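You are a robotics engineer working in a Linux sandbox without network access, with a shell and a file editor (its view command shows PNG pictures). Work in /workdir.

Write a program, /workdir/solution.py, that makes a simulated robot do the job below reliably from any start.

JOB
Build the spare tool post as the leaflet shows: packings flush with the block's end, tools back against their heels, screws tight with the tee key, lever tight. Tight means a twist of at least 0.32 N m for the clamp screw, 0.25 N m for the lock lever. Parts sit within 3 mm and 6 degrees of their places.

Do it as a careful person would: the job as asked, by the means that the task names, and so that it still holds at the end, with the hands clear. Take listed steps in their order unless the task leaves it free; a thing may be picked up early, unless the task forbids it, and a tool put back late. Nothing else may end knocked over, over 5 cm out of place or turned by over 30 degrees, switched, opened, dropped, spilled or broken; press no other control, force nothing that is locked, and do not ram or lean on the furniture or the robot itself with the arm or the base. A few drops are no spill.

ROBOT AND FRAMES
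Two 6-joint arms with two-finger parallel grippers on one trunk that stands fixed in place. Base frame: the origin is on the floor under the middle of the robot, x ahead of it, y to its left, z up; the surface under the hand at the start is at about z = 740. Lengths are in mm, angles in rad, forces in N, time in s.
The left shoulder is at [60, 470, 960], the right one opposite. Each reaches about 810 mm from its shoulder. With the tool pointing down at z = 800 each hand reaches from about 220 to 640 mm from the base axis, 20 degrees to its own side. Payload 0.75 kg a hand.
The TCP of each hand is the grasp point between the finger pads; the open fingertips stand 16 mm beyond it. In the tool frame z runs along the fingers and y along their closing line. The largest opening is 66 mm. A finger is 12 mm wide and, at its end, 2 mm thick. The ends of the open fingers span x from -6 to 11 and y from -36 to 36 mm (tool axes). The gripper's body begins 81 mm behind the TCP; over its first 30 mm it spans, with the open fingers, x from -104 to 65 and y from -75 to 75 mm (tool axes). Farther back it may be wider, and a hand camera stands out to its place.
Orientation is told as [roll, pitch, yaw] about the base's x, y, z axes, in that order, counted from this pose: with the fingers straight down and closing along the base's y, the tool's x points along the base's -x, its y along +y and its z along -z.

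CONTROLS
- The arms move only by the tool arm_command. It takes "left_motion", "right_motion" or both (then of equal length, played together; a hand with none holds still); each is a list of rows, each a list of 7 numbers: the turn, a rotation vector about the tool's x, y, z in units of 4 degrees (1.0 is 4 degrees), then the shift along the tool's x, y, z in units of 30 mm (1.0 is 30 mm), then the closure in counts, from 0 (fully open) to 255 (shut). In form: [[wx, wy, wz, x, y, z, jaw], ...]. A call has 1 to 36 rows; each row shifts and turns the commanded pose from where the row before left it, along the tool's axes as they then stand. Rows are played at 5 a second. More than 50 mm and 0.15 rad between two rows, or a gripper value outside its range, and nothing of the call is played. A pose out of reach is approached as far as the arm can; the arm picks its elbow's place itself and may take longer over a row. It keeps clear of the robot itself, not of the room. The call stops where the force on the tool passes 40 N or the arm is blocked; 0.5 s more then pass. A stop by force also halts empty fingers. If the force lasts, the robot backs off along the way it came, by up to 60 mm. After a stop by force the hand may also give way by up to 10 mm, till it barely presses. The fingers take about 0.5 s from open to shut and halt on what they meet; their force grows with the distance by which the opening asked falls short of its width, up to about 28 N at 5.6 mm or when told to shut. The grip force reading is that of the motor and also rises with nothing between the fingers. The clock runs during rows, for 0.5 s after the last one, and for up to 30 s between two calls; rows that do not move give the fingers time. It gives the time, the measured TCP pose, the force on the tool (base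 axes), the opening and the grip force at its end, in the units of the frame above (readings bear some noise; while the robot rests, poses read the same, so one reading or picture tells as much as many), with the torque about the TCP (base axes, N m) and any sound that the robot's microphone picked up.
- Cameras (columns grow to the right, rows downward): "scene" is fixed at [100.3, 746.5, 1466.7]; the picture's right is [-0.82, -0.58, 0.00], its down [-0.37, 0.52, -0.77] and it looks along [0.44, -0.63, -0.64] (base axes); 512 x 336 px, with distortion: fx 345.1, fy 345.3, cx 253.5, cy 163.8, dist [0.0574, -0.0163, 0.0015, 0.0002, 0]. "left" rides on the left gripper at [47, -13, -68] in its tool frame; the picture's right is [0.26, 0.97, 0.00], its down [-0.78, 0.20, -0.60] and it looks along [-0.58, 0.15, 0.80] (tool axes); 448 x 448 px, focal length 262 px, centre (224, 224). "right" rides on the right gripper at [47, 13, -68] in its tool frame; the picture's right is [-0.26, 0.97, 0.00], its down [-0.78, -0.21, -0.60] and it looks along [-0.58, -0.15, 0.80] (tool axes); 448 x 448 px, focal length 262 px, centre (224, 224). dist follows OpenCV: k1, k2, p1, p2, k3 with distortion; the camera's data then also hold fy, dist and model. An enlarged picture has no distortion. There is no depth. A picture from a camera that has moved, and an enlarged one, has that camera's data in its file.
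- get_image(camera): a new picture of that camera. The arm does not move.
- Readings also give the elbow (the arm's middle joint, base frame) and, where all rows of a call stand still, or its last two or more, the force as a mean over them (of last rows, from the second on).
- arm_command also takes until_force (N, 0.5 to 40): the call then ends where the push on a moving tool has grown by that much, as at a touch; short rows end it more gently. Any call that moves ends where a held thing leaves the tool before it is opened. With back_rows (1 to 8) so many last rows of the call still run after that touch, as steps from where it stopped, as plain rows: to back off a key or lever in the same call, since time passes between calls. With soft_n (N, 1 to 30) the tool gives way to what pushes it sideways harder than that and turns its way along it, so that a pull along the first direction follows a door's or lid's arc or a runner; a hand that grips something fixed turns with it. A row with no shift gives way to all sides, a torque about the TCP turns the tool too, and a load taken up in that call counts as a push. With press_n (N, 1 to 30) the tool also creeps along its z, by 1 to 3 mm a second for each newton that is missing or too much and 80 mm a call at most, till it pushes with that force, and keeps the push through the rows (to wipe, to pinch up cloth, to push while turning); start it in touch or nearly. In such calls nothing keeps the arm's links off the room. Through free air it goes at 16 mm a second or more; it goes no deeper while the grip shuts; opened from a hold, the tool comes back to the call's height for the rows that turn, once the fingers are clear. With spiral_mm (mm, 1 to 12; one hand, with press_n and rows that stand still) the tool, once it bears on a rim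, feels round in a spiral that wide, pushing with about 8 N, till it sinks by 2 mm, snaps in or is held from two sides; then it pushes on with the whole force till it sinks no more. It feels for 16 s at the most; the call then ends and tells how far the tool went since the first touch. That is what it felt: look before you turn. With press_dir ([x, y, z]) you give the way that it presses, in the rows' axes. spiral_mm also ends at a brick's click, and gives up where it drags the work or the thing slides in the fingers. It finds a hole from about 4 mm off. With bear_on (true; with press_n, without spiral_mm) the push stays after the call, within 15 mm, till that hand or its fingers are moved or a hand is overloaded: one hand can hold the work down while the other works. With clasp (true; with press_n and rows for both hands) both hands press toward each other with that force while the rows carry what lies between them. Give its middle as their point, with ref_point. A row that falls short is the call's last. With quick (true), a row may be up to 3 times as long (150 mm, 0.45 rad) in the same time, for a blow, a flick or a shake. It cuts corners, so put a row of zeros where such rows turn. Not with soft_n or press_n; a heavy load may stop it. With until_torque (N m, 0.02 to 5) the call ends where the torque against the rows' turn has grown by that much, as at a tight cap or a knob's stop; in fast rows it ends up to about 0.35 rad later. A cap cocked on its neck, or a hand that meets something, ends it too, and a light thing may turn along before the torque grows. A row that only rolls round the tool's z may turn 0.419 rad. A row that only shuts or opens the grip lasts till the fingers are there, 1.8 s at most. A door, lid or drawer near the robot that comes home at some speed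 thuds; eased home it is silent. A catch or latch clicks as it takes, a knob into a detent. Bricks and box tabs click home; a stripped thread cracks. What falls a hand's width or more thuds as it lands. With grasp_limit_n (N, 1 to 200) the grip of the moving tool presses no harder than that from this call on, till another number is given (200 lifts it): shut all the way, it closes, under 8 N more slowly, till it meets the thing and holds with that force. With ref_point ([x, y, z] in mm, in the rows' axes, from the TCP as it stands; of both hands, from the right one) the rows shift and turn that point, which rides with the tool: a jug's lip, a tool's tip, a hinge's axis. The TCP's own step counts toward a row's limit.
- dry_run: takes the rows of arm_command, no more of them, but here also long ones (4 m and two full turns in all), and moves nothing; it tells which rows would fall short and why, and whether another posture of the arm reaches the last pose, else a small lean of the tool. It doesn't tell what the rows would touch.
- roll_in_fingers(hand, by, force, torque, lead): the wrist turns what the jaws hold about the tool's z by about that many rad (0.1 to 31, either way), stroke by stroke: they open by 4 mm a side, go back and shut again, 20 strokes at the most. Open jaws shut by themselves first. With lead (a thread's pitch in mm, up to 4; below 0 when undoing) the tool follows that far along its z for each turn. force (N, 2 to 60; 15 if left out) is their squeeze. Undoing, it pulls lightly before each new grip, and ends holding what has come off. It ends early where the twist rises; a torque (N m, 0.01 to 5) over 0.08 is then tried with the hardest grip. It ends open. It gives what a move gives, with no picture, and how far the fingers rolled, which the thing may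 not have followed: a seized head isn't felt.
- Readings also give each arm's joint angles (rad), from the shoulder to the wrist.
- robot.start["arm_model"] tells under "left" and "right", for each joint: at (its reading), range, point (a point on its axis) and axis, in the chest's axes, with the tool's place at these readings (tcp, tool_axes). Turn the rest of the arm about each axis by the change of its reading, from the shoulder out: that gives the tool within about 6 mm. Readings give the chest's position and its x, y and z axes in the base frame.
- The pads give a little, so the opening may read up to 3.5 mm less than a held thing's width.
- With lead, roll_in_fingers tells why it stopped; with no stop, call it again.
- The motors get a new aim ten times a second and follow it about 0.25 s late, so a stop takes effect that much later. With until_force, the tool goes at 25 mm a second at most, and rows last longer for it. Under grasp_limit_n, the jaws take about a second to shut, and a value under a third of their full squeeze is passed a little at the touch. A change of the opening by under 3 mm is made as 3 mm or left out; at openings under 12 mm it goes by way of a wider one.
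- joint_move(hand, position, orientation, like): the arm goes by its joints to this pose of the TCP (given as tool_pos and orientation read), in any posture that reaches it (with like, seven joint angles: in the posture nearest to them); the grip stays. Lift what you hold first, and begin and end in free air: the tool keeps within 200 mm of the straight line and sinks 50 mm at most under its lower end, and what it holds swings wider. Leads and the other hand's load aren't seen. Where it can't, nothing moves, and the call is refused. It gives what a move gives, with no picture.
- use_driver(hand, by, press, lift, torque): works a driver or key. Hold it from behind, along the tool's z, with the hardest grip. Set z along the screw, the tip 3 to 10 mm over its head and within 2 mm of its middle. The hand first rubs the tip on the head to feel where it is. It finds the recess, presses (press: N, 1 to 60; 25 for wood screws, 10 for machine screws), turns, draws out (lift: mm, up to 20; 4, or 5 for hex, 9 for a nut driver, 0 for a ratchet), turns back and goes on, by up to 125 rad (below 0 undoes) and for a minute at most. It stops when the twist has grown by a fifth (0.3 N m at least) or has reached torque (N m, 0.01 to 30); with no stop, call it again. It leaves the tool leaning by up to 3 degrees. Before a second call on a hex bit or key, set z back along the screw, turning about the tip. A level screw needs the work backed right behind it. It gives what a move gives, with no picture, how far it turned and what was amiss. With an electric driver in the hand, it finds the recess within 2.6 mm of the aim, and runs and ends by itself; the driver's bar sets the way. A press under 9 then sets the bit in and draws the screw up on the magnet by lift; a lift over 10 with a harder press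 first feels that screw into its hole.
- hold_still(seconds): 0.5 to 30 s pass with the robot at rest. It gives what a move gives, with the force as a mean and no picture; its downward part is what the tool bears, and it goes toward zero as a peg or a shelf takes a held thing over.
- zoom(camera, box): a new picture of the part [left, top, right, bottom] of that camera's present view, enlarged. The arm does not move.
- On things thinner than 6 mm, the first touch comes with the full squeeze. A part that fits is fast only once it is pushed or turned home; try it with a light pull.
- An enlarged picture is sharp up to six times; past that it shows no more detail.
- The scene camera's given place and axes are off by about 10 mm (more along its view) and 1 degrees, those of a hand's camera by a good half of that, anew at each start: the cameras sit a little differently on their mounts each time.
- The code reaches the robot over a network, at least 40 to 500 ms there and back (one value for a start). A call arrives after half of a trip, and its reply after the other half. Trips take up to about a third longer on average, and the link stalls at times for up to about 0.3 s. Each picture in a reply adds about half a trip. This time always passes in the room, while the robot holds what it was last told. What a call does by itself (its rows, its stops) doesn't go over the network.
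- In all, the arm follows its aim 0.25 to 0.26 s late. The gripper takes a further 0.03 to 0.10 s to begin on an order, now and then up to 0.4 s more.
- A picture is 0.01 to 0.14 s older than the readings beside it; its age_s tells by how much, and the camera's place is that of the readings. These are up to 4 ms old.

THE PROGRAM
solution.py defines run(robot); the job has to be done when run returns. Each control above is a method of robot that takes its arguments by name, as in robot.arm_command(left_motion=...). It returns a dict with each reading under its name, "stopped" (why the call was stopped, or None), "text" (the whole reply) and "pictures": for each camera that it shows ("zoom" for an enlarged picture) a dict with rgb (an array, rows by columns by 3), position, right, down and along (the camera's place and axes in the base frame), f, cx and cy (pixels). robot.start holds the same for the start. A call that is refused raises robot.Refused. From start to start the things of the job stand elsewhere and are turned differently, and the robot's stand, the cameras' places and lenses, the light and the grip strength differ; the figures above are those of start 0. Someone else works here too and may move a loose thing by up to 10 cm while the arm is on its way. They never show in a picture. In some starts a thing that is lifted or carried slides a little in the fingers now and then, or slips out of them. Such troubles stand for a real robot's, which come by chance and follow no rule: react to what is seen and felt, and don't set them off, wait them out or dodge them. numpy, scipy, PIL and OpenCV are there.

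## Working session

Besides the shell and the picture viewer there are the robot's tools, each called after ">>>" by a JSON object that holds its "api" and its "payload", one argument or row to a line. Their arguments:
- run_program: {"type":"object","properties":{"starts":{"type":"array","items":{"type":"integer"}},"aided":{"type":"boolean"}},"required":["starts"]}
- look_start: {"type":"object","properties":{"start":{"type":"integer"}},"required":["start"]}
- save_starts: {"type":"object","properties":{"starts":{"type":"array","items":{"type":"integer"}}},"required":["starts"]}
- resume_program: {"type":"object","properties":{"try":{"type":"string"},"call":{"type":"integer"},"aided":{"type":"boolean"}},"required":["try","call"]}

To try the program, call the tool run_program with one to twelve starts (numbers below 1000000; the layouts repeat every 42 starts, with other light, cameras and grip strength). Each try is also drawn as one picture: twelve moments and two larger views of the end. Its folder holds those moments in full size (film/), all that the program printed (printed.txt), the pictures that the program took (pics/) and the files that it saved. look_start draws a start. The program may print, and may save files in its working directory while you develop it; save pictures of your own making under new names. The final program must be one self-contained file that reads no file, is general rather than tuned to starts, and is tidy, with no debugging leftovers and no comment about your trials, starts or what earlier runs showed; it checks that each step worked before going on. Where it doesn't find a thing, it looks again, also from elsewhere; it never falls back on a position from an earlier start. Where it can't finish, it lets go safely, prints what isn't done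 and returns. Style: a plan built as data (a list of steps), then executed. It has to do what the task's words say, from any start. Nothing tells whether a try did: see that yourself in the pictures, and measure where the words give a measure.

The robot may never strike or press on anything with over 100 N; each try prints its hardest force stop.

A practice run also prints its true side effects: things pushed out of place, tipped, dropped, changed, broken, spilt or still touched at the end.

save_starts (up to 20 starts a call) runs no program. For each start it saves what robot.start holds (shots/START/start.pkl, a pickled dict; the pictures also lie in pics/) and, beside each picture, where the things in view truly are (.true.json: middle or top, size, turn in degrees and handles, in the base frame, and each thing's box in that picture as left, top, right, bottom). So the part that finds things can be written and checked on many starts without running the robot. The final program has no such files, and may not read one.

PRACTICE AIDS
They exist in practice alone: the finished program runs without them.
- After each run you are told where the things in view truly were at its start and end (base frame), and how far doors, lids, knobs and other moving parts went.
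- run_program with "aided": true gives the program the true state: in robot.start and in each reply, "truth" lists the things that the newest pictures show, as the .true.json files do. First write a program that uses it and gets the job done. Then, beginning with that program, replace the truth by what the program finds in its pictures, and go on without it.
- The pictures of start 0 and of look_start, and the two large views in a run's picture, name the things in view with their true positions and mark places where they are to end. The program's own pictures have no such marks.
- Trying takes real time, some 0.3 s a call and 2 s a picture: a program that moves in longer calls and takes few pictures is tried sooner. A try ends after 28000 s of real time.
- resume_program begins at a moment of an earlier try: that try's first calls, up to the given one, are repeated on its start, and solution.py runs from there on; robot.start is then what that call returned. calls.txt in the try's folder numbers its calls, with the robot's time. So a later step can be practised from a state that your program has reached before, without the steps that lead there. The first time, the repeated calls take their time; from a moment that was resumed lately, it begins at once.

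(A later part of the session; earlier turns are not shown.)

```bash
cd /workdir && cat src/9_turn.py
```

```text
# ---------------------------------------------------------------- screws

PITCH, LEAD_IN, SCREW_TRAVEL = 1.25, 6.6, 14.5
AJAR = 20


def start_thread(cell, kind, number, base, hole, lead_in):
    """Stands a screw or the lever in the plain mouth of its thread, and gives it a first part of a turn."""
    mouth, angles = base.pose @ at(*hole - lead_in * Z), np.arange(1, 5) * 12 * DEG
    arm, T = fetch(cell, locate(cell, kind), lambda t: [Stance(cell, t, mouth, [at(z=16), *swept(mouth, angles[:2])], turns(36))])
    thing, turn = arm.held, pose(inv(base.pose) @ T)

    def over(height):
        return base.pose @ at(*hole + height * Z) @ turn

    def free(U):
        near = arm.leeway(U) > 0 and abs(arm.joints(U) - arm.q).max() < 1.5
        return near and room(gripper_shape(round(arm.width + SPARE)), U, cell.obstacles()) > 0.8

    cell.travel(arm, over(16) @ inv(thing.in_hand))
    for _ in range(6):
        gauge(cell, arm, thing, base)
        off = gap(over(3), thing.pose)
        say('   over', off[:3] / DEG, off[3:])
        bring(arm, over(3))
        if length(off[3:5]) > 2.5 or length(off[:3]) > 3 * DEG:
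            continue
        for height in (-2, -lead_in - 1):
            arm.glide(over(height) @ inv(thing.in_hand), step=2, free=False)
            arm.settle(over(height) @ inv(thing.in_hand), thing.in_hand[:3, 3], 0.8, 1.6, tries=2, free=False)
        gauge(cell, arm, thing, base)
        say('   in', G(thing.pose, over(0)))
        if apply(inv(over(0)), thing.pose[:3, 3])[2] < 1.8 - lead_in:
            way = [over(-lead_in - 2) @ rz(-angle) @ inv(thing.in_hand) for angle in (0, *angles)]
            arm.glide(way[0], *itertools.takewhile(free, way[1:]), free=False)
            thing.mounted, cell.fitted[kind, number] = True, thing
            let_go(arm, 20)
            gauge(cell, arm, thing, base)
            say('   started', G(thing.pose, over(0)), tr(kind, thing.middle, 40))
            return
        bring(arm, over(5))
    raise Trouble(f'the {kind} does not go onto its thread')


def plan_strokes(cell, screw, head, sinking):
    """The arm, the tool pose at the start of the best stroke of the wrist round a head, and that stroke's angle."""
    rolls, points, best = np.arange(-160, 161, 10) * DEG, cell.obstacles(screw), (0, None)
    points = points[(length(points - head) < 190) & (points[:, 2] > head[2] - 22)]
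    for tilt, arm, swing in itertools.product(np.arange(5, 46, 5) * DEG, cell.arms, np.arange(-60, 61, 20) * DEG):
        T, worth = at(*head) @ tool_axes(arm.azimuth(head) + swing, tilt) @ at(z=-12.5), 1 - tilt / 2
        if 0.1 * worth < best[0] or arm.leeway(T) < 0.05 or arm.joints(T)[2] < 0.85:
            continue
        rolled = T @ np.array([rz(roll) for roll in rolls])
        fine = (arm.leeway(rolled) > 0.05) & (abs(rolled[:, 2, 1]) < 0.58)
        for z in (-sinking, 0):
            fine[fine] = [room(gripper_shape(AJAR), at(z=z) @ U, points) > 2.8 for U in rolled[fine]]
        turned = np.unwrap(heading(rolled[:, :3, 1].T))
        for first, span in itertools.product(range(len(rolls)), range(2, 15)):
            gain = (turned[first] - turned[min(first + span, len(rolls) - 1)]) / (span + 12) * worth
            if gain > best[0] and first + span < len(rolls) and fine[first:first + span + 1].all():
                best = gain, (arm, rolled[first], rolls[span] - rolls[0])
    if best[1] is None:
        raise Trouble('no hand can turn the screw')
    return best[1]


def twirl(cell, screw, head, sinking, more):
    """Turns a head with strokes of the wrist while it sinks by so much, and on for some more mm of thread."""
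    arm, T, span = plan_strokes(cell, screw, head, sinking)
    say('   strokes', arm.side, round(180 - lean(T) / DEG), round(span / DEG), arm.joints(T))
    cell.travel(arm, T @ rz(span / 2) @ at(z=-40), AJAR)
    arm.glide(T @ rz(span / 2) @ at(z=-8), step=8)
    arm.settle(T @ rz(span / 2), 12.5 * Z, 0.7, 1.0)
    arm.roll(-span / 2)
    arm.send()
    for sunk in np.arange(0, sinking + more, 0.75 * span * PITCH / (2 * np.pi)):
        start = at(z=-min(sunk, sinking)) @ T
        arm.settle(start, 12.5 * Z, 0.9, 1.0, tries=2)
        for opening, angle in ((0, span), (AJAR, -span)):
            arm.set_jaw(opening)
            arm.queue(arm.command)
            arm.roll(angle)
        try:
            arm.send(grasp_limit_n=8)
        except Slip:
            arm.grip(AJAR)
            arm.glide(start)
    arm.glide(arm.pose @ at(z=-40), free=False)
    return arm


def run_down(cell, screw, hole):
    """Turns a screw with the fingers until it stands on the tool."""
    block, last = cell.block, False
    for _ in range(10):
        left = apply(inv(block.pose), screw.pose[:3, 3])[2] - hole[2] + SCREW_TRAVEL
        say('   ran', round(left, 2), tr('screw', screw.middle), parts())
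        if last and left < 0.45:
            return
        last = left < 2
        sinking = max(left, 0) if last else 0.58 * left
        head = apply(block.pose, hole + (27 - SCREW_TRAVEL + max(left, 0)) * Z)
        arm = twirl(cell, screw, head, sinking, 0.6 * last)
        gauge(cell, arm, screw, block, [screw.pose @ at(z=-sinking * k) for k in (0.5, 1)])
    raise Trouble('the screw does not run down')


# ---------------------------------------------------------------- the key

SOCKET = Shape().line(*3.53 * circle(6), 3.53 * X)
HEAD_TOP = (30 - SCREW_TRAVEL) * Z
SEARCH = np.concatenate([[0 * X], circle(6), 1.7 * circle(12)[1::2], 2 * circle(6), 2.8 * circle(18)])
SCREW_TWIST, PRIED, BACKLASH = 0.9, 2.0, 12 * DEG


def find_socket(cell, number):
    """Notes how the hexagon in a screw's head is turned in the block, by a look from above."""
    block, hole = cell.block, SCREW_HOLES[number]
    top = apply(block.pose, hole + HEAD_TOP)
    for arm in cell.arms:
        if arm.held:
            cell.travel(arm, cell.home(arm))
    arm, earlier = cell.nearest_arm(top), []
    for swing in (0, 0.6, -0.6, 0.3, -0.3):
        if cell.look_from_above(arm, top, 170, swing):
            view = cell.view(arm, np.concatenate([apply(block.pose, block.shape.corners), [top]]), 1.0)
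            view.target = top
            anchor(cell, [view], cell.slide)
            if remeasure(cell, [view], block):
                anchor(cell, [view], block)
            view.blockers = view.hands + [(cell.slide.shape, cell.slide.pose)]
            starts = [view.slid(SOCKET, block.pose @ at(*hole + HEAD_TOP) @ rz(a * DEG), 12) for a in range(0, 60, 5)]
            fit = max((refine(SOCKET, T, belief((0.1, 0.1, 5), 0.5), [view], (5, 3, 2, 1.3, 1)) for T in starts),
                      key=lambda f: f.score)
            say('   socket', round(fit.score, 2), fit.points, P(inv(block.pose) @ fit.pose), ktr(top))
            yaw = heading((inv(block.pose) @ fit.pose)[:3, 0])
            if fit.score > 0.55 and fit.points >= 9:
                if fit.score > 0.77 or any(abs(wrap(yaw - other, 60 * DEG)) < 6 * DEG for other in earlier):
                    cell.sockets[number] = yaw
                    return
                earlier.append(yaw)
    raise Trouble('the socket of the screw is not seen')


def swing(arm, place, G):
    """The widest range of yaws through which an arm can turn the upright key with the grasp G."""
    T = at(*place) @ np.array(turns(72) * 2) @ G
    q = inverse(arm.side, T)
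    fine = (arm.leeway(T) > 0.02) & (abs(q - np.roll(q, 1, 0)).max(1) < 0.5)
    runs = np.array(list(itertools.accumulate(fine, lambda n, f: (n + 1) * f, initial=0)))
    return (runs.argmax() - np.array([runs.max(), 1])) * 5 * DEG


def key_in_hand(cell, costs):
    """Gets the key into a hand, and passes it on until it is held well, by the costs for each arm and grasp."""
    if arm := next((arm for arm in cell.arms if arm.held), None):
        firsts = np.full(costs.shape, np.inf)
        firsts[cell.arms.index(arm), arm.grasp] = 0
        _, passes = plan_relay(cell, arm.held, firsts, costs)
    else:
        key = locate(cell, 'key')
        cell.key_yaw = heading(key.pose[:3, 0]) if cell.key_yaw is None else cell.key_yaw
        start = Stance(cell, key, key.pose, symmetries=turns(1))
        first, passes = plan_relay(cell, key, start.verified(), costs)
        arm = take(cell, start, *first)
    for T, g in passes:
        say('   pass', arm.side, P(T), grasps('key')[1][g], P(grasps('key')[0][g]))
        arm = hand_over(cell, arm, T, g)
    return arm


def turning_costs(cell):
    """Costs for the arms and the grasps on the key's bar, by how far they turn it over all the screws."""
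    (G, widths, _), heads = grasps('key'), apply(cell.slide.pose, np.add(SCREW_HOLES, HEAD_TOP + 3 * Z))
    spans = np.zeros((2, len(G)))
    for (a, arm), g in itertools.product(enumerate(cell.arms), np.flatnonzero(widths == 14)):
        spans[a, g] = min(np.ptp(swing(arm, head, G[g])) for head in heads)
    say('   spans', spans.max(1) / DEG)
    return np.where(spans >= min(spans.max(), 84 * DEG), 30 / np.clip(spans, 0.1, 2.0), np.inf)


def sink(arm, aim, spacing, depth):
    """Lowers the key's tip into a hole at aim(), trying all round till it sinks by so much."""
    for offset in spacing * SEARCH:
        T = at(*offset) @ aim()
        bring(arm, at(z=2.5) @ T, sideways=0.4)
        h = gap(arm.pose @ arm.held.in_hand, T)[3:]
        wiggle = [at(z=-depth - 4.2) @ T @ rz(turn * DEG) @ inv(arm.held.in_hand) for turn in (0, 6, -6, 0)]
        for way in (wiggle[:1], wiggle[1:]):
            arm.glide(*way, step=1.5, free=False)
            say('   peck', offset, h, G(arm.pose @ arm.held.in_hand, T))
            if (arm.pose @ arm.held.in_hand)[2, 3] < T[2, 3] - depth:
                return T
        draw_out(arm, T @ rz(-6 * DEG), 12 * DEG)
    raise Trouble('the key does not go in')


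def draw_out(arm, T, easing):
    """Lifts the key out of a socket at T, turning it back so that it comes free."""
    for low, high in ((0, easing), (easing + 6 * DEG, 0), (-6 * DEG, easing)):
        way = [at(z=z) @ T @ rz(turn) for z, turn in ((-3, low), (3, (low + high) / 2), (10, high), (10, easing / 2))]
        arm.glide(*[U @ inv(arm.held.in_hand) for U in way], step=3, turn=0.05, free=False)
        arm.check_hold()
        if (arm.pose @ arm.held.in_hand)[2, 3] > T[2, 3] + 5:
            return
        say('   stuck', G(arm.pose @ arm.held.in_hand, T))
    raise Trouble('the key sticks in the socket')


def wrench(arm, T, span):
    """Turns the key on from T in small steps; tells whether its twist has grown so that it pries the fingers."""
    slack, angle, effort = arm.opening, 0.0, 0.0
    while angle < span and effort < 1:
        angle = min(span, angle + (2 if effort > 0.45 else 6) * DEG)
        arm.glide(T @ rz(-angle) @ inv(arm.held.in_hand), free=False)
        effort = max((arm.opening - slack) / PRIED, arm.reply[arm.side + '_ft_torque'][2] / SCREW_TWIST)
        say('      wrench', round(angle / DEG), *FT(arm), arm.opening)
    return effort >= 1


def tighten(cell, number):
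    """Turns a screw with the key, which is set in anew after each stroke, until the twist is there."""
    if number not in cell.sockets:
        find_socket(cell, number)
    arm = key_in_hand(cell, turning_costs(cell))
    key, block, hole, yaw = arm.held, cell.block, SCREW_HOLES[number], cell.sockets.pop(number)

    def aim():
        gauge(cell, arm, key, block)
        say('   ', G(key.pose, block.pose @ place), ktr(key.pose[:3, 3]))
        return block.pose @ place

    for _ in range(10):
        low, high = swing(arm, apply(block.pose, hole + HEAD_TOP), inv(key.in_hand)) - heading(block.pose[:3, 0])
        high = min(high, (low + high) / 2 + 55 * DEG)
        yaw = high - (high - yaw) % (60 * DEG)
        place = at(*hole + HEAD_TOP) @ rz(yaw)
        cell.travel(arm, at(z=10) @ block.pose @ place @ inv(key.in_hand))
        T = sink(arm, aim, 1.2, 2.8)
        cell.make_room(arm, [arm.joints(T @ rz(-a) @ inv(key.in_hand)) for a in np.linspace(0, yaw - low, 8)])
        tight = wrench(arm, at(z=-7) @ T, yaw - low)
        eased = T @ rz(heading((inv(T) @ arm.pose @ key.in_hand)[:3, 0]) + 8 * DEG * tight)
        draw_out(arm, eased, BACKLASH)
        if tight:
            return
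        yaw = heading((inv(block.pose) @ eased)[:3, 0]) + BACKLASH
    raise Trouble('the screw does not get tight')


def stow_key(cell):
    """Stands the key in its block, turned as it was."""
    stand = locate(cell, 'key block')
    key = next((arm.held for arm in cell.arms if arm.held), None) or locate(cell, 'key')
    away = at(*80 * unit((shoulder('right') - stand.middle) * [1, 1, 0]) + 45 * Z)

    def home():
        return at(*apply(stand.pose, 6 * Z)) @ rz(cell.key_yaw)

    def mouth():
        with contextlib.suppress(Unreachable):
            gauge(cell, arm, key, stand)
        say('   ', G(key.pose, at(z=28) @ home()), ktr())
        return at(z=28) @ home()

    arm = key_in_hand(cell, Stance(cell, key, home(), [at(z=15), at(z=40), away], turns(1)).verified())
    key = arm.held
    cell.travel(arm, away @ home() @ inv(key.in_hand))
    view = cell.view(arm)
    find_in_hand(arm, [cell.aimed(view, key)])
    guess = cell.aimed(view, stand).slid(stand.shape, stand.pose, 20, level=True)
    if not remeasure(cell, [view], stand, [guess]):
        raise Trouble('the block of the key is not where it was')
    say('   stand', P(stand.pose), P(guess), P(arm.held.pose), ktr())
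    cell.travel(arm, at(z=38) @ home() @ inv(key.in_hand))
    T = sink(arm, mouth, 1.7, 6.5)
    arm.glide(at(z=-28) @ T @ inv(key.in_hand), step=4, free=False)
    say('   down', G(arm.pose @ arm.held.in_hand, home()))
    if (arm.pose @ key.in_hand)[2, 3] > home()[2, 3] + 10:
        raise Trouble('the key does not go down in its block')
    let_go(arm)
    if not cell.inspect(key) or length(key.middle - apply(home(), key.shape.middle)) > 18:
        raise Trouble('the key does not stand in its block')


def square_block(cell):
    """Turns the block, which the key has swung against its pin, back to the middle of its play."""
    block = cell.block
    examine(cell, cell.fitted['tool', 0], block)
    for tries_left in reversed(range(4)):
        before, yaw = block.pose, heading((inv(cell.slide.pose) @ block.pose)[:3, 0])
        say('   yaw', yaw / DEG, parts())
        if abs(yaw) < (2 if tries_left else 5) * DEG:
            return
        arm = shift(cell, block, *swept(block.pose, [1.2 * yaw]))
        block.pose = before
        cell.move(block, before @ rz(-yaw))
        gauge(cell, arm, block, cell.slide, [before])
    raise Trouble('the block does not stand square')


# ---------------------------------------------------------------- the lever

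LEVER_PITCH, LEVER_LEAD_IN, LEVER_SEAT = 1.5, 4.0, 83.6
LEVER_TWIST, LEVER_PRIED, LEVER_LAG = 0.85, 3.0, 16.0


def crank(cell, lever, count):
    """Pushes the handle round with the shut fingers, for so many turns or until it resists."""
    here = inv(cell.slide.pose) @ lever.pose
    first, height = heading(here[:3, 0]) + 55 * DEG, here[2, 3]

    def pin(axes, angle):
        sunk = max(LEVER_SEAT, height - LEVER_PITCH * angle / (2 * np.pi))
        return at(*apply(cell.slide.pose @ rz(first - angle), (48, 0, sunk + 34.5))) @ axes @ at(-2, 0, 2)

    azimuths = {arm: arm.azimuth(cell.slide.pose[:3, 3]) for arm in cell.arms}
    options = [(arm, tool_axes(azimuths[arm], tilt * DEG), tilt) for arm in cell.arms for tilt in range(5, 60, 5)]
    cost, arm, axes = min(((strain(arm, [pin(axes, a) for a in np.arange(12) * 30 * DEG]) + tilt / 12, arm, axes)
                           for arm, axes, tilt in options), key=lambda option: option[0])
    if cost == np.inf:
        raise Trouble('no hand can push the lever round')
    cell.travel(arm, pin(axes, 0) @ at(z=-45), 0)
    angles = np.arange(0, 2 * np.pi * count + 55 * DEG, 20 * DEG)
    cell.make_room(arm, [arm.joints(pin(axes, a)) for a in angles[:18]])
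    arm.glide(pin(axes, 0), step=8)
    quick = 1 + max(0, int(18 * (height - LEVER_SEAT - 1.0) / LEVER_PITCH))
    for way in [angles[:quick], *angles[quick:, None]]:
        arm.follow([arm.joints(pin(axes, a)) for a in way], free=False)
        lag = gap(pin(axes, way[-1]), arm.pose)[3:]
        say('      crank', round(way[-1] / DEG), lag)
        if length(lag) > 14:
            break
    arm.glide(arm.pose @ at(z=-50), free=False)
    sunk = max(LEVER_SEAT, height - LEVER_PITCH * way[-1] / (2 * np.pi))
    lever.pose = cell.slide.pose @ at(z=sunk) @ rz(first - way[-1])
    gauge(cell, arm, lever, cell.slide, [lever.pose @ turn for turn in turns(18)] + [lever.pose @ at(z=height - sunk)])
    say('   cranked', P(inv(cell.slide.pose) @ lever.pose), tr('lever', lever.middle, 60))


def run_lever_down(cell, lever):
    for _ in range(5):
        left = apply(inv(cell.slide.pose), lever.pose[:3, 3])[2] - LEVER_SEAT
        if left < 0.7:
            return
        crank(cell, lever, (left + 0.4) / LEVER_PITCH)
    raise Trouble('the lever does not run down')


def pull_lever(cell, lever):
    """Takes the handle and pulls it round; tells whether it has resisted so that it pries the fingers or holds the arm."""
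    by_handle = np.where(grasps('lever')[1] < 10, 0, np.inf)
    stances = {span: Stance(cell, lever, lever.pose, swept(lever.pose, np.linspace(0, span * DEG, 5)))
               for span in (96, 72, 48, 24)}
    span = min(stances, key=lambda span: (stances[span].costs + by_handle).min() + 400 / span)
    a, g = stances[span].best(by_handle)
    arm, angle, effort = cell.arms[a], 0, 0.0
    close_on(cell, arm, lever, lever.pose, g)
    T, slack = lever.pose, arm.opening
    cell.make_room(arm, [arm.joints(motion @ arm.pose) for motion in stances[span].way])
    while angle < span and effort < 1:
        angle += 4 if effort > 0.3 else 8
        goal = T @ rz(-angle * DEG) @ inv(lever.in_hand)
        arm.glide(goal, free=False)
        lag, felt = length(gap(goal, arm.pose)[3:5]), arm.twist_about(T[:3, 3])
        effort = max((arm.opening - slack) / LEVER_PRIED, lag / LEVER_LAG, min(felt / LEVER_TWIST, lag / 3.5))
        say('      pull', angle, round(effort, 2), round(felt, 2), G(goal, arm.pose), *FT(arm), arm.opening)
    let_go(arm)
    lever.pose = T @ rz(-angle * DEG)
    gauge(cell, arm, lever, cell.slide, [lever.pose @ rz(back * DEG) for back in range(10, angle + 10, 10)])
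    say('   pulled', P(inv(cell.slide.pose) @ lever.pose), tr('lever', lever.middle, 60))
    return effort >= 1
```

```bash
cd /workdir && cat src/9_zplan.py src/3_parts.py
```

```text
# ---------------------------------------------------------------- the steps of the job

def calibrate(cell):
    cell.sightings.clear()
    for arm in cell.arms:
        cell.find_fingers(arm)
        cell.travel(arm, cell.home(arm))
    for arm in cell.arms:
        cell.calibrate(arm)


def bring_within_reach(cell):
    """Moves the parts that the finished post would shield from both hands."""
    block = cell.slide.pose @ at(z=8)
    post = [Thing('block', block), Thing('collar', block @ at(z=42))]
    post += [Thing(kind, block @ place @ on) for place in PACKING_PLACES
             for kind, on in (('packing', at()), ('tool', ON_PACKING))]
    for thing in cell.standing():
        if thing.kind in PINCHES and thing.kind != 'key' and length(thing.middle - cell.slide.middle) < 260:
            everything, cell.things = cell.things, [t for t in cell.things if t.kind not in PINCHES] + post
            stances = (Stance(cell, thing, thing.pose, skew=skew * DEG) for skew in (0, 28, -28, 56, -56))
            shielded = not any(stance.is_possible() for stance in stances)
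            cell.things = everything
            if shielded and cell.inspect(thing):
                move_aside(cell, thing)


def put_on_stud(cell, kind, base, height, hovers):
    seat, thing = cell.slide.pose @ at(z=height), locate(cell, kind)
    for _ in range(3):
        thing.pose = thing.pose @ max(SYMMETRIES[kind], key=lambda turn: np.trace((thing.pose @ turn)[:3, :3]))
        if length(gap(thing.pose, seat) * [0, 0, 25, 1, 1, 1]) < 4:
            thing.mounted = True
            return
        thing = thread_on(cell, thing, cell.all(base)[0], seat, hovers)
    raise Trouble(f'the {kind} is not on its seat')


def put_in_slot(cell, kind, slot):
    if kind == 'tool' and ('tool', slot) not in cell.fitted:
        put_in_slot(cell, 'packing', slot)
    if (kind, slot) not in cell.fitted:
        slide_in(cell, kind, slot, *ENTRIES[kind, slot])
    set_right(cell, slot, 1.1)


def put_in_screw(cell, number):
    if ('screw', number) in cell.fitted:
        examine(cell, cell.fitted['screw', number], cell.block)
    else:
        start_thread(cell, 'screw', number, cell.block, SCREW_HOLES[number], LEAD_IN)
    run_down(cell, cell.fitted['screw', number], SCREW_HOLES[number])


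def put_on_lever(cell):
    if ('lever', 0) in cell.fitted:
        lever = cell.fitted['lever', 0]
        examine(cell, lever, cell.slide, [lever.pose @ turn for turn in turns(18)])
    else:
        start_thread(cell, 'lever', 0, cell.slide, STUD_TOP * Z, LEVER_LEAD_IN)
    run_lever_down(cell, cell.fitted['lever', 0])


def tighten_lever(cell):
    put_on_lever(cell)
    if not any(pull_lever(cell, cell.fitted['lever', 0]) for _ in range(12)):
        raise Trouble('the lever does not get tight')


def clear_hands(cell):
    for arm in cell.arms:
        cell.travel(arm, cell.home(arm))


ENTRIES = {('packing', 0): (0, 0, 4), ('packing', 1): (20, 20, 4), ('tool', 0): (2.8, -0.4, 2.3), ('tool', 1): (2.8, 0, 2.3)}
PLAN = [
    ('calibrate the arms on the slide', calibrate),
    ('find the parts', Cell.survey),
    ('bring the parts within reach', bring_within_reach),
    ('put the sleeve on', put_on_stud, 'sleeve', 'slide', 0, [STUD_TOP + 3]),
    ('put the ring on', put_on_stud, 'ring', 'sleeve', 0, [STUD_TOP + 4, 51]),
    ('put the block on', put_on_stud, 'block', 'sleeve', 8, [96, 44]),
    *[(f'put {kind} {slot + 1} in', put_in_slot, kind, slot) for kind, slot in ENTRIES],
    *[(f'run screw {number + 1} down', put_in_screw, number) for number in range(4)],
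    *[(f'check slot {slot + 1}', set_right, slot, 1.9) for slot in (0, 1)],
    *[(f'look at the socket of screw {number + 1}', find_socket, number) for number in range(4)],
    *[(f'tighten screw {number + 1}', tighten, number) for number in range(4)],
    ('put the key back', stow_key),
    ('square the block', square_block),
    ('put the collar on', put_on_stud, 'collar', 'slide', 50.3, [STUD_TOP - 47]),
    ('put the washer on', put_on_stud, 'washer', 'slide', 78.6, [STUD_TOP - 75]),
    ('run the lever down', put_on_lever),
    ('tighten the lever', tighten_lever),
    ('take the hands away', clear_hands),
]
ATTEMPTS = 4


def back_out(cell, arm):
    """Frees a hand, and what it holds, from whatever they are close to."""
    arm.rows = []
    if not arm.held:
        arm.grip(arm.opening + 6 * (arm.jaw > 250 and arm.opening > 2))
    if arm.clearance(arm.pose, arm.opening, cell.obstacles()) < 8:
        way_out = at(z=LOOK) @ arm.pose if arm.way_out is None else arm.way_out
        arm.glide(way_out if arm.held else arm.pose @ at(z=-LOOK), step=6, free=False)


def lay_down(cell, arm):
    """Lays the held thing on the table: as it is meant to rest if the grasp allows that, else as it is held."""
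    thing, points = arm.held, cell.obstacles()
    as_held = resting(thing.kind, pose(arm.pose @ thing.in_hand))
    for places in ([T @ turn for T in resting_poses(cell, thing) for turn in SYMMETRIES.get(thing.kind, turns(1))],
                   [at(*spot) @ turn @ as_held for spot in free_spots(cell, thing) for turn in turns(12)]):
        tools = np.array(places) @ inv(thing.in_hand)
        costs = strain(arm, [tools, at(z=30) @ tools])
        for T in tools[costs.argsort()[:min(100, (costs < np.inf).sum())]]:
            if room(gripper_shape(round(arm.width + SPARE)), T, points) > 0.5:
                cell.travel(arm, at(z=30) @ T)
                arm.glide(T, step=6, free=False)
                return let_go(arm)
    raise Trouble(f'there is no place to lay the {thing.kind} down')


def recover(cell, keep_key):
    """Brings both arms back to where any step can begin."""
    for arm in cell.arms:
        if arm.held and arm.held.mounted or arm.held and arm.held is arm.twin.held:
            let_go(arm)
        back_out(cell, arm)
    for arm in cell.arms:
        if arm.held and arm.held.kind != 'key':
            lay_down(cell, arm)
        elif arm.held and not keep_key:
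            stow_key(cell)
    for arm in cell.arms:
        if not arm.held:
            cell.travel(arm, cell.home(arm))


def attempt(action, *arguments):
    """Tells whether an action went through; prints the reason if not."""
    try:
        action(*arguments)
        return True
    except Exception as trouble:
        print(f'{trouble}')
        say('   TROUBLE', traceback.format_exc())
        return False


def release(cell):
    for arm in cell.arms:
        if arm.held:
            arm.rows = []
            let_go(arm)


def execute(cell, plan):
    for number, (name, action, *arguments) in enumerate(plan):
        say('#####', name)
        for tries_left in reversed(range(ATTEMPTS)):
            if attempt(action, cell, *arguments):
                break
            if not any(attempt(recover, cell, tries_left > 0) for _ in range(3)):
                attempt(release, cell)
                attempt(recover, cell, False)
        else:
            print('Not done:', '; '.join(step[0] for step in plan[number:]))
            return
        keep(cell, PLAN.index(plan[number]))
    print('The tool post is built.')


def run(robot):
    execute(Cell(robot), PLAN)

# ---------------------------------------------------------------- the things of the job

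STUD_TOP = 96.7
SLIDE_HEIGHT = 53.6
PIN = np.array([-19.0, 0, 0])
PACKING_PLACES = [rz(turn) @ at(-13, 21.3, 9.7) for turn in (0, np.pi)]
ON_PACKING = at(16, 0, 5)
HANDLE = at(10, 0, 21.5) @ ry(-19 * DEG)
SCREW_HOLES = [np.array([x, y, 42.0]) for x in (-14.1, 14.1) for y in (21.3, -21.3)]


def slide_shape():
    s = Shape().box((-36, -108, -25), (36, 42, 0)).box((-29, -116.3, -46.1), (29, 47.4, -25))
    s.box((-62.2, -130.4, -SLIDE_HEIGHT), (62.2, 62.2, -46.1))
    s.rod((0, 0, 0), (0, 0, STUD_TOP - 0.8), 4.76, rims=[0]).rim((0, 0, STUD_TOP), 4)
    s.rod(PIN, PIN + 14 * Z, 3, rims=[0]).rim(PIN + 15 * Z, 2.3)
    s.rod((0, -118.8, -13), (0, -130.8, -13), 17).rod((0, -130.8, -13), (0, -140, -13), 24.4)
    for x, y in itertools.product((-50.3, 50.3), (50.4, -118.8)):
        s.rod((x, y, -46.1), (x, y, -40.6), 6.2)
    return s.hull(list(itertools.product((-22, 22), (-140, -166), (-35, 9))))


def block_shape():
    s = Shape().box((-26, -28, 0), (26, 28, 9.7)).box((-26, -28, 31.3), (26, 28, 42))
    s.box((-26, -14.5, 9.7), (26, 14.5, 31.3), edges='xz').rim((0, 0, 42), 10.3)
    for hole in SCREW_HOLES:
        s.rim(hole, 4.7)
    return s


def with_nose(s):
    s.prism([(35.4, 6), (48.8, 6), (45.8, 1.4), (35.4, -2.8)], 9.4, 12)
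    return s.prism([(35.4, 6), (48, 6), (45, 1.2), (35.4, -5.6)], 1.9, 9.4)


def lever_shape():
    s = Shape().rod((0, 0, 0), (0, 0, 27.6), 15).rim((0, 0, 18.2), 15).rim((0, 0, 0), 6.5)
    s.hull(np.concatenate([15 * circle(16) + 27.6 * Z, 10.5 * circle(16) + 30.9 * Z])).rim(30.9 * Z, 10.5)
    return s.rod(*apply(HANDLE, [0 * X, 62 * X]), 4.4, rims=[])


def key_shape():
    s, hexagon = Shape().rounded_box((-36, -7, 89.5), (36, 7, 106), 3.2, 'red'), 3.46 * circle(6)
    for corner in hexagon:
        s.line(corner, corner + 89.5 * Z)
    return s.line(*hexagon, hexagon[0]).hull(np.concatenate([hexagon, hexagon + 89.5 * Z]))


def screw_block_shape():
    s = Shape().box((-85, -22, 0), (85, 22, 22), 'wood')
    for x in (-66, -22, 22, 66):
        s.rim((x, 0, 22), 4.5)
    return s


SHAPES = {
    'slide': slide_shape(),
    'sleeve': Shape().rod((0, 0, 0), (0, 0, 48), 9, 'bronze').rim(48 * Z, 6.24),
    'ring': Shape().rod((0, 0, 0), (0, 0, 8), 27).rim(8 * Z, 10.3).rim(PIN + 8 * Z, 4.9),
    'block': block_shape(),
    'packing': Shape().box((-39, -6, 0), (39, 6, 5), 'brass').box((-39, -6, 5), (-32, 6, 17), 'brass'),
    'tool': with_nose(Shape().box((-48, -6, 0), (-17.5, 6, 12), 'green').box((-17.5, -6, 0), (35.4, 6, 12))),
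    'screw': Shape().rod(22 * Z, 30 * Z, 6.5, 'dark').rod((0, 0, 0), 22 * Z, 3.7, 'dark', [0]).rim(30 * Z, 3.5),
    'collar': Shape().rod((0, 0, 0), (0, 0, 28), 12).rim(28 * Z, 6.4),
    'washer': Shape().rod((0, 0, 0), (0, 0, 5), 14, 'brass').rim(5 * Z, 6.4),
    'lever': lever_shape(),
    'key': key_shape(),
    'key block': Shape().box((-32, -32, 0), (32, 32, 34), 'wood').rim(34 * Z, 4.5),
    'peg': Shape().box((-22, -22, 0), (22, 22, 11.7), 'wood').rod(11.7 * Z, 20 * Z, 8, 'wood', rims=[]),
    'screw block': screw_block_shape(),
    'rest': (Shape().box((-42, -22, 0), (42, -12.4, 14)).box((-42, 12.4, 0), (42, 22, 14))
             .box((-42, -12.4, 0), (42, 12.4, 5.4))),
    'leaflet': (Shape().box((-96, -210, 0), (96, 210, 3))
                .hull([(x + d, y, z) for x, z in ((-96, 0), (-10, 265)) for y in (-210, 210) for d in (0, 8)])),
}
PIN_HOLE = Shape().rim(PIN + 8 * Z, 4.9)
NOSE = with_nose(Shape().box((-48, -6, 0), (35.4, 6, 12), edges=''))


def resting(kind, turn, raised=0.0):
    """A way to lie on the table, with the shape's middle over the origin."""
    corners = apply(turn, SHAPES[kind].corners)
    return at(*-apply(turn, SHAPES[kind].middle)[:2], raised - corners[:, 2].min()) @ turn


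UPRIGHT, QUARTER = np.eye(4), np.pi / 2
LIES = {kind: [resting(kind, *way) for way in ways] for kind, ways in {
    'leaflet': [[UPRIGHT]], 'screw block': [[UPRIGHT]], 'key block': [[UPRIGHT]], 'peg': [[UPRIGHT]],
    'block': [[UPRIGHT], [ry(QUARTER)], [rx(QUARTER)], [rx(np.pi)]],
    'ring': [[UPRIGHT]], 'rest': [[UPRIGHT]],
    'key': [[UPRIGHT, 6], [rx(QUARTER + 2 * DEG)]],
    'tool': [[UPRIGHT], [ry(-QUARTER)]],
    'lever': [[ry(9 * DEG) @ rx(QUARTER)], [ry(9 * DEG) @ rx(-QUARTER)], [UPRIGHT], [ry(-11 * DEG) @ rx(np.pi)]],
    'packing': [[UPRIGHT], [rx(QUARTER)], [rx(-QUARTER)], [UPRIGHT, 7], [ry(0.3)], [ry(-0.3)],
                [ry(9.5 * DEG) @ rx(np.pi)], [ry(-QUARTER)]],
    'sleeve': [[UPRIGHT], [ry(QUARTER)]],
    'collar': [[UPRIGHT], [ry(QUARTER)]],
    'washer': [[UPRIGHT, 20], [UPRIGHT]],
    'screw': [[ry(83 * DEG)], [UPRIGHT, 6]],
}.items()}
ONLY_AFTER_A_FALL = {'block': (1, 2, 3), 'tool': (1,), 'lever': (3,), 'packing': (6, 7)}
COUNTS = {'packing': 2, 'tool': 2, 'screw': 4}
WEIGHTS = {'block': 5.7, 'lever': 1.7, 'ring': 1.2, 'tool': 1.0}


# ---------------------------------------------------------------- the gripper, in its tool frame

TIP = np.array([2.9, 0, 16.0])
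FINGER = [[(8, 0, 16), (-2.1, 0, 16), (7.5, 2.2, 16), (-2.1, 2.2, 16),
           (17, 4.9, -30), (-18.5, 4.5, -30), (17, 21.8, -30), (-18.5, 21.8, -30)],
          [(17, 4.9, -30), (-18.5, 4.5, -30), (17, 21.8, -30), (-18.5, 21.8, -30)]
          + list(itertools.product((29, -25), (6, 24), (-45, -55)))
          + list(itertools.product((17, -22), (6, 26), [-81]))]
FINGER_EDGES = [[(16.53, 4.95, -30), (7.98, 0, 16), (-2.11, 0, 16), (-23.67, 5.88, -45)],
                [(7.51, 2.18, 16), (16.96, 21.79, -30)],
                [(8.27, 4.95, -35), (1.26, 1.98, -1.43), (-13.58, 5.88, -45)]]
BODY = [((-28, -75, -116), (28, 75, -81)), ((-30, -30, -215), (30, 30, -116)),
        ((-104, -28, -175), (-28, 28, -98)), ((28, -27, -92), (66, 27, -62))]
HAND_BALLS = np.array([(-45, 0, -135, 75), (0, 45, -100, 45), (0, -45, -100, 45), (40, 0, -77, 40),
                       (0, 0, -50, 55), (0, 0, -5, 40)])
OPEN = 66.0


def both_fingers(corners, opening):
    return [(np.array(corners) + opening / 2 * Y) * [1, side, 1] for side in (-1, 1)]


@functools.lru_cache(None)
def finger_shape(opening):
    s = Shape()
    for piece in FINGER:
        for corners in both_fingers(piece, opening):
            s.hull(corners)
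    return s


@functools.lru_cache(None)
def gripper_shape(opening):
    s = Shape()
    s.solids += finger_shape(opening).solids
    for low, high in BODY:
        s.box(low, high)
    return s


def finger_outline(opening):
    s = Shape()
    for edge in FINGER_EDGES:
        for corners in both_fingers(edge, opening):
            s.line(*corners)
    return s


def tool_axes(azimuth, tilt=0.0, roll=0.0):
    """The fingers point down, then tilt so that they point toward the azimuth; the camera is behind them."""
    return rz(azimuth) @ ry(np.pi - tilt) @ rz(roll)
```

```bash
cd /workdir && ls runs 2>/dev/null | tail -3; ls; cat L; cat tmp/g.py; cat src/dev.py; cat build.sh; cat exp/full.py; cat R
```

```text
063_start138
063_start140
063_start142
L
R
build.sh
exp
pics
runs
shots
solution.py
src
start0
tmp
#!/bin/bash
# L runprefix [from_call [to_call]]
d=$(ls -d /workdir/runs/* | tail -1); [ -n "$1" ] && d=$(ls -d /workdir/runs/$1 /workdir/runs/$1_* 2>/dev/null | tail -1); echo $d
python - "$d/log.txt" "${2:-0}" "${3:-999999}" <<'PY'
import sys,re,os
a,b=int(sys.argv[2]),int(sys.argv[3]);n=0;tb=[]
for l in open(sys.argv[1]):
    l=re.sub(r'np.float64\(([-0-9.e]*)\)',r'\1',l.rstrip());m=re.match(r'\s*(\d+)\s+\d+s',l)
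    if m: n=int(m[1])
    if not a<=n<=b: continue
    if not m:
        f=re.search(r'line \d+, in (\S+)',l)
        if f and f[1] not in('g','_f','attempt'): tb.append(f[1])
        if re.match(r'\S*(Trouble|Stop|Slip|Error|Refused)\S*:',l): print('   TB',','.join(tb),l.replace('<run_path>.','')[:110]);tb=[]
        continue
    if ' gauge [[' in l and not os.environ.get('A') or '== kept' in l or 'TROUBLE Traceback' in l: continue
    l=re.sub(r'\s+',' ',l).replace('[ ','[').replace(' ]',']').replace('; the commanded pose is now the measured one','').replace(' (the readings are from after the stop)','')
    print(l[:int(os.environ.get('W',170))])
PY
import sys,glob;sys.path.insert(0,'/workdir/tmp')
exec(''.join(open(f).read() for f in sorted(glob.glob('/workdir/src/[0-9]_*.py'))))
import pickle
from mont import mont
np.set_printoptions(precision=2,suppress=True,linewidth=200)
def P(T): return f"[{T[0,3]:.1f} {T[1,3]:.1f} {T[2,3]:.1f} | "+' '.join(f'{a:.1f}' for a in Rotation.from_matrix(T[:3,:3]).as_euler('xyz',degrees=True))+']'
def load(run):
    f=glob.glob(f'/workdir/runs/{run}/log.pkl')[0];L=pickle.load(open(f,'rb'))
    if L and 'at' in L[0]:
        b=np.memmap(f.replace('log.pkl','views.bin'),np.uint8,'r')
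        for l in L: l['png']=b[l['at'][0]:sum(l['at'])]
    return L
def mk(l,cam=None):
    v=View(dict(rgb=cv2.imdecode(l['png'],1),f=l['f'],cx=l['c'][0],cy=l['c'][1]),l['camera'] if cam is None else cam,[(finger_shape(round(l['opening'])),l['pose'])]);v.log=l;return v
def draw(view,items,scale=1.5,gamma=.7,flip=True):
    im=cv2.resize((255*(view.rgb/255)**gamma).astype(np.uint8),None,fx=scale,fy=scale,interpolation=cv2.INTER_CUBIC)
    for k,(sh,T) in enumerate(items):
        for u in view.outline(sh,T,5)[1]: cv2.circle(im,tuple(np.round(((u+.5)*scale-.5)*8).astype(int)),7,[(0,255,255),(255,255,0),(255,0,255),(0,255,0)][k%4],-1,cv2.LINE_AA,3)
    return np.ascontiguousarray(im[::-1,::-1]) if flip else im
_d=open('/workdir/src/dev.py').read()
exec('def restore'+_d.split('def restore')[1].split('def run')[0].replace("D.calls=s['call'];",""))
def state(run,name): return restore(None,pickle.load(open(glob.glob(f'/workdir/runs/{run}*/state_{name}.pkl')[0],'rb')))

import pickle,time,sys,os,traceback
np.set_printoptions(precision=2,suppress=True,linewidth=200)
class Dev: pass
D=Dev();D.views=[];D.tag='';D.calls=0;D.truth={};D.moves=[];D.t0=time.time();D.clock=0
D.cap=1e9
class Cap(BaseException): pass
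class Spy:
    Refused=None
    def __init__(s,r): s.r=r;s.start=r.start;s.Refused=r.Refused
    def __getattr__(s,n):
        f=getattr(s.r,n)
        def g(**k):
            D.calls+=1;r=f(**k);D.last=r;D.clock=r.get('clock',D.clock)
            if D.clock>D.cap: raise Cap()
            if r.get('stopped'): say('   !!',n,r['stopped'])
            if 'sound' in r.get('text','').lower() or 'heard' in r.get('text','').lower(): say('   SOUND',[l for l in r['text'].split('\n') if 'sound' in l.lower() or 'heard' in l.lower()])
            return r
        return g
def spool(b):
    with open('views.bin','ab') as f: k=f.tell();f.write(b.tobytes())
    return k,len(b)
_view=Arm.view
def _v(self,*a,**k):
    v=_view(self,*a,**k);v.log=dict(at=spool(cv2.imencode('.png',v.rgb)[1]),f=v.f,c=v.centre+.5,camera=v.camera.copy(),tag=D.tag,call=D.calls,side=self.side,q=self.q.copy(),pose=self.pose,opening=self.opening,truth=D.last.get('truth'),fits=[],lens=self.lens.copy());D.views.append(v.log);return v
Arm.view=_v
_refine=refine
def kind_of(sh): return next((k for k,v in SHAPES.items() if v is sh),None)
def refine(shape,start,prior,views,*a,**k):
    f=_refine(shape,start,prior,views,*a,**k)
    for v in views:
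        if hasattr(v,'log'): v.log['fits'].append((kind_of(shape),f.pose,f.score,f.points,start,v.camera.copy()))
    return f
def P(T): return f"[{T[0,3]:.1f} {T[1,3]:.1f} {T[2,3]:.1f} | "+' '.join(f'{a:.1f}' for a in Rotation.from_matrix(T[:3,:3]).as_euler('xyz',degrees=True))+']'
def G(A,B): g=gap(A,B);return f"(rot {g[:3]/DEG} mm {g[3:]})"
D.out=None
def say(*a):
    if D.out is None: D.out=open('log.txt','w')
    print(f'{D.calls:4d} {D.clock:5.0f}s',*a,file=D.out,flush=True)
def dump():
    pickle.dump(D.views,open('log.pkl','wb'));pickle.dump(D.moves,open('moves.pkl','wb'));say('real',round(time.time()-D.t0),'cpu',round(time.process_time()))
def state_of(c):
    T=c.things;ix=lambda t:None if t is None else T.index(t)
    return dict(things=[dict(t.__dict__) for t in T],arms=[{**{k:v for k,v in a.__dict__.items() if k not in('robot','reply','held','twin')},'held':ix(a.held)} for a in c.arms],extra={k:v for k,v in c.__dict__.items() if k not in('robot','arms','slide','things','sightings','watch','fitted')},fitted={k:ix(v) for k,v in c.fitted.items()})
def keep(c,name):
    pickle.dump(dict(state_of(c),call=D.calls),open(f'state_{name}.pkl','wb'));say('== kept',name)
def restore(robot,s):
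    c=Cell.__new__(Cell);c.robot=robot;c.things=[Thing(**t) for t in s['things']];c.slide=c.things[0];c.sightings=[];c.arms=[];c.__dict__.update(s['extra']);c.fitted={k:c.things[v] for k,v in s.get("fitted",{}).items()};c.__dict__.setdefault("sockets",{});c.__dict__.setdefault("fallen",set())
    if getattr(c,'margins',None) is None and getattr(c,'table',None) is not None:
        h=ConvexHull(c.table[:,:2]).equations;c.margins=30-(c.table[:,:2]@h[:,:2].T+h[:,2]).max(1)
    for a in s['arms']:
        A=Arm.__new__(Arm);A.jolted=False;A.way_out=None;A.__dict__.update(a);A.robot=robot;A.fallen=c.fallen;A.rows=[];A.held=None if a['held'] is None else c.things[a['held']];c.arms.append(A)
    c.arms[0].twin,c.arms[1].twin=c.arms[::-1]
    D.calls=s['call'];return c
def run(robot):
    robot=Spy(robot)
    try: experiment(robot)
    except Exception: say(traceback.format_exc())
    except Cap: say('CAP',traceback.format_exc());print('capped')
    dump()

_follow=Arm.follow
def _f(self,path,*a,**k):
    q0=self.q.copy();lead=self.lead.copy();band=self.band.copy()
    try: _follow(self,path,*a,**k)
    finally: D.moves.append(dict(side=self.side,tag=D.tag,call=D.calls,q0=q0,path=np.array(path),q=self.q.copy(),lead=lead,band=band,cmd=inverse(self.side,self.command),W=np.r_[self.reply[self.side+'_ft_torque'],self.reply[self.side+'_contact_force']]))
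Arm.follow=_f

def traced(name,info=None):
    f=globals()[name]
    def g(*a,**k):
        old=D.tag;D.tag=name
        try: r=f(*a,**k)
        finally: D.tag=old
        if info: say(' ',name,info(r,*a))
        return r
    globals()[name]=g
traced('take',lambda a,c,s,i,g:f"{s.thing.kind} {a.side} skew {s.skew/DEG:.0f} moved {G(s.thing.pose,s.choice(i,g))} opening {a.opening} of {a.width} tilt {180-lean(a.pose)/DEG:.0f} score {D.views[-1]['fits'][-1][2]:.2f}")
traced('set_down',lambda r,c,a,T:P(T));traced('gauge',lambda r,c,a,t,*b:[[(f[0],round(f[2],2),f[3]) for f in v['fits']] for v in D.views[-2:]])
_insp=Cell.inspect
def _i(s,t):
    old=D.tag;D.tag='inspect';p=t.pose;r=_insp(s,t);D.tag=old;say('  inspect',t.kind,r,P(t.pose),G(t.pose,p));return r
Cell.inspect=_i
def resume(robot,run,name):
    s=pickle.load(open(f'/workdir/runs/{run}/state_{name}.pkl','rb'))
    old='fitted' in s['things'][0]
    if old: s['things'][0]['mounted']=s['things'][0].pop('fitted')
    c=restore(robot,s)
    if old:
        c.things+=[Thing(k,T) for k,T in pickle.load(open(f'/workdir/tmp/found{run.split("start")[1]}.pkl','rb'))]
        c.table=c.slide.pose[:3,3]+np.array([(x,y,-53.6) for x in range(-200,300,12) for y in range(-590,550,12)])
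    for a in c.arms: a.reply=robot.start
    return c
def shots(c,arm,pt,r,tag):
    D.tag=tag
    return [c.view(a,pt+r*np.r_[np.eye(3),-np.eye(3)],1.0) for a in (arm,arm.twin)]
def tr(name,near,r=14):
    T=[t for v in D.views[-2:] for t in (v['truth'] or []) if name in t['name'] and length(np.subtract(t['centre'][:2],near[:2]))<r and t['centre'][2]>795]
    return (T[-1]['centre'],T[-1]['yaw'],T[-1]['tilt']) if T else None
def FT(a): return a.reply[a.side+'_contact_force'],a.reply[a.side+'_ft_torque']
def ktr(near=None):
    T=[t for t in D.views[-1]['truth'] or [] if 'tee key' in t['name'] or ('clamp' in t['name'] and t['centre'][2]>800 and (near is None or length(np.subtract(t['centre'][:2],near[:2]))<8)) or 'slotted' in t['name']]
    return ' '.join(f"{t['name'][-5:]}{[int(v) for v in t['centre']]}y{t['yaw']:.0f}t{t['tilt']}" for t in T)
def parts():
    T=D.views[-1]['truth'] or [];b=[t for t in T if 'tool block' in t['name']]
    if not b: return None
    b=b[0];B=at(*b['centre'])@rz((wrap((b['yaw']-90)*DEG,np.pi)));row=[]
    for n in ('packing','lathe tool'):
        for t in sorted([t for t in T if n in t['name'] and 'rest' not in t['name'] and length(np.subtract(t['centre'],b['centre']))<45],key=lambda t:-t['centre'][1]):
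            row.append(apply(inv(B),t['centre'])[:2].round(1).tolist())
    return b['yaw'],b['tilt'],row
#!/bin/bash
cd /workdir
if [ "$1" = final ]; then cat src/[0-9]_*.py > solution.py; else cat src/[0-9]_*.py src/dev.py "$@" > solution.py; fi
python -c "import ast;ast.parse(open('solution.py').read())" && wc -l solution.py
def experiment(robot):
    D.cap=4300
    execute(Cell(robot), PLAN)
#!/bin/bash
# R run state 'first step'
cd /workdir; echo "RUN,STATE,FROM='$1','$2','$3'" > exp/cfg.py; ./build.sh exp/cfg.py exp/r.py; python tmp/undef.py solution.py; python -c "
import pickle;print('call',pickle.load(open('/workdir/runs/$1/state_$2.pkl','rb'))['call'])"
```

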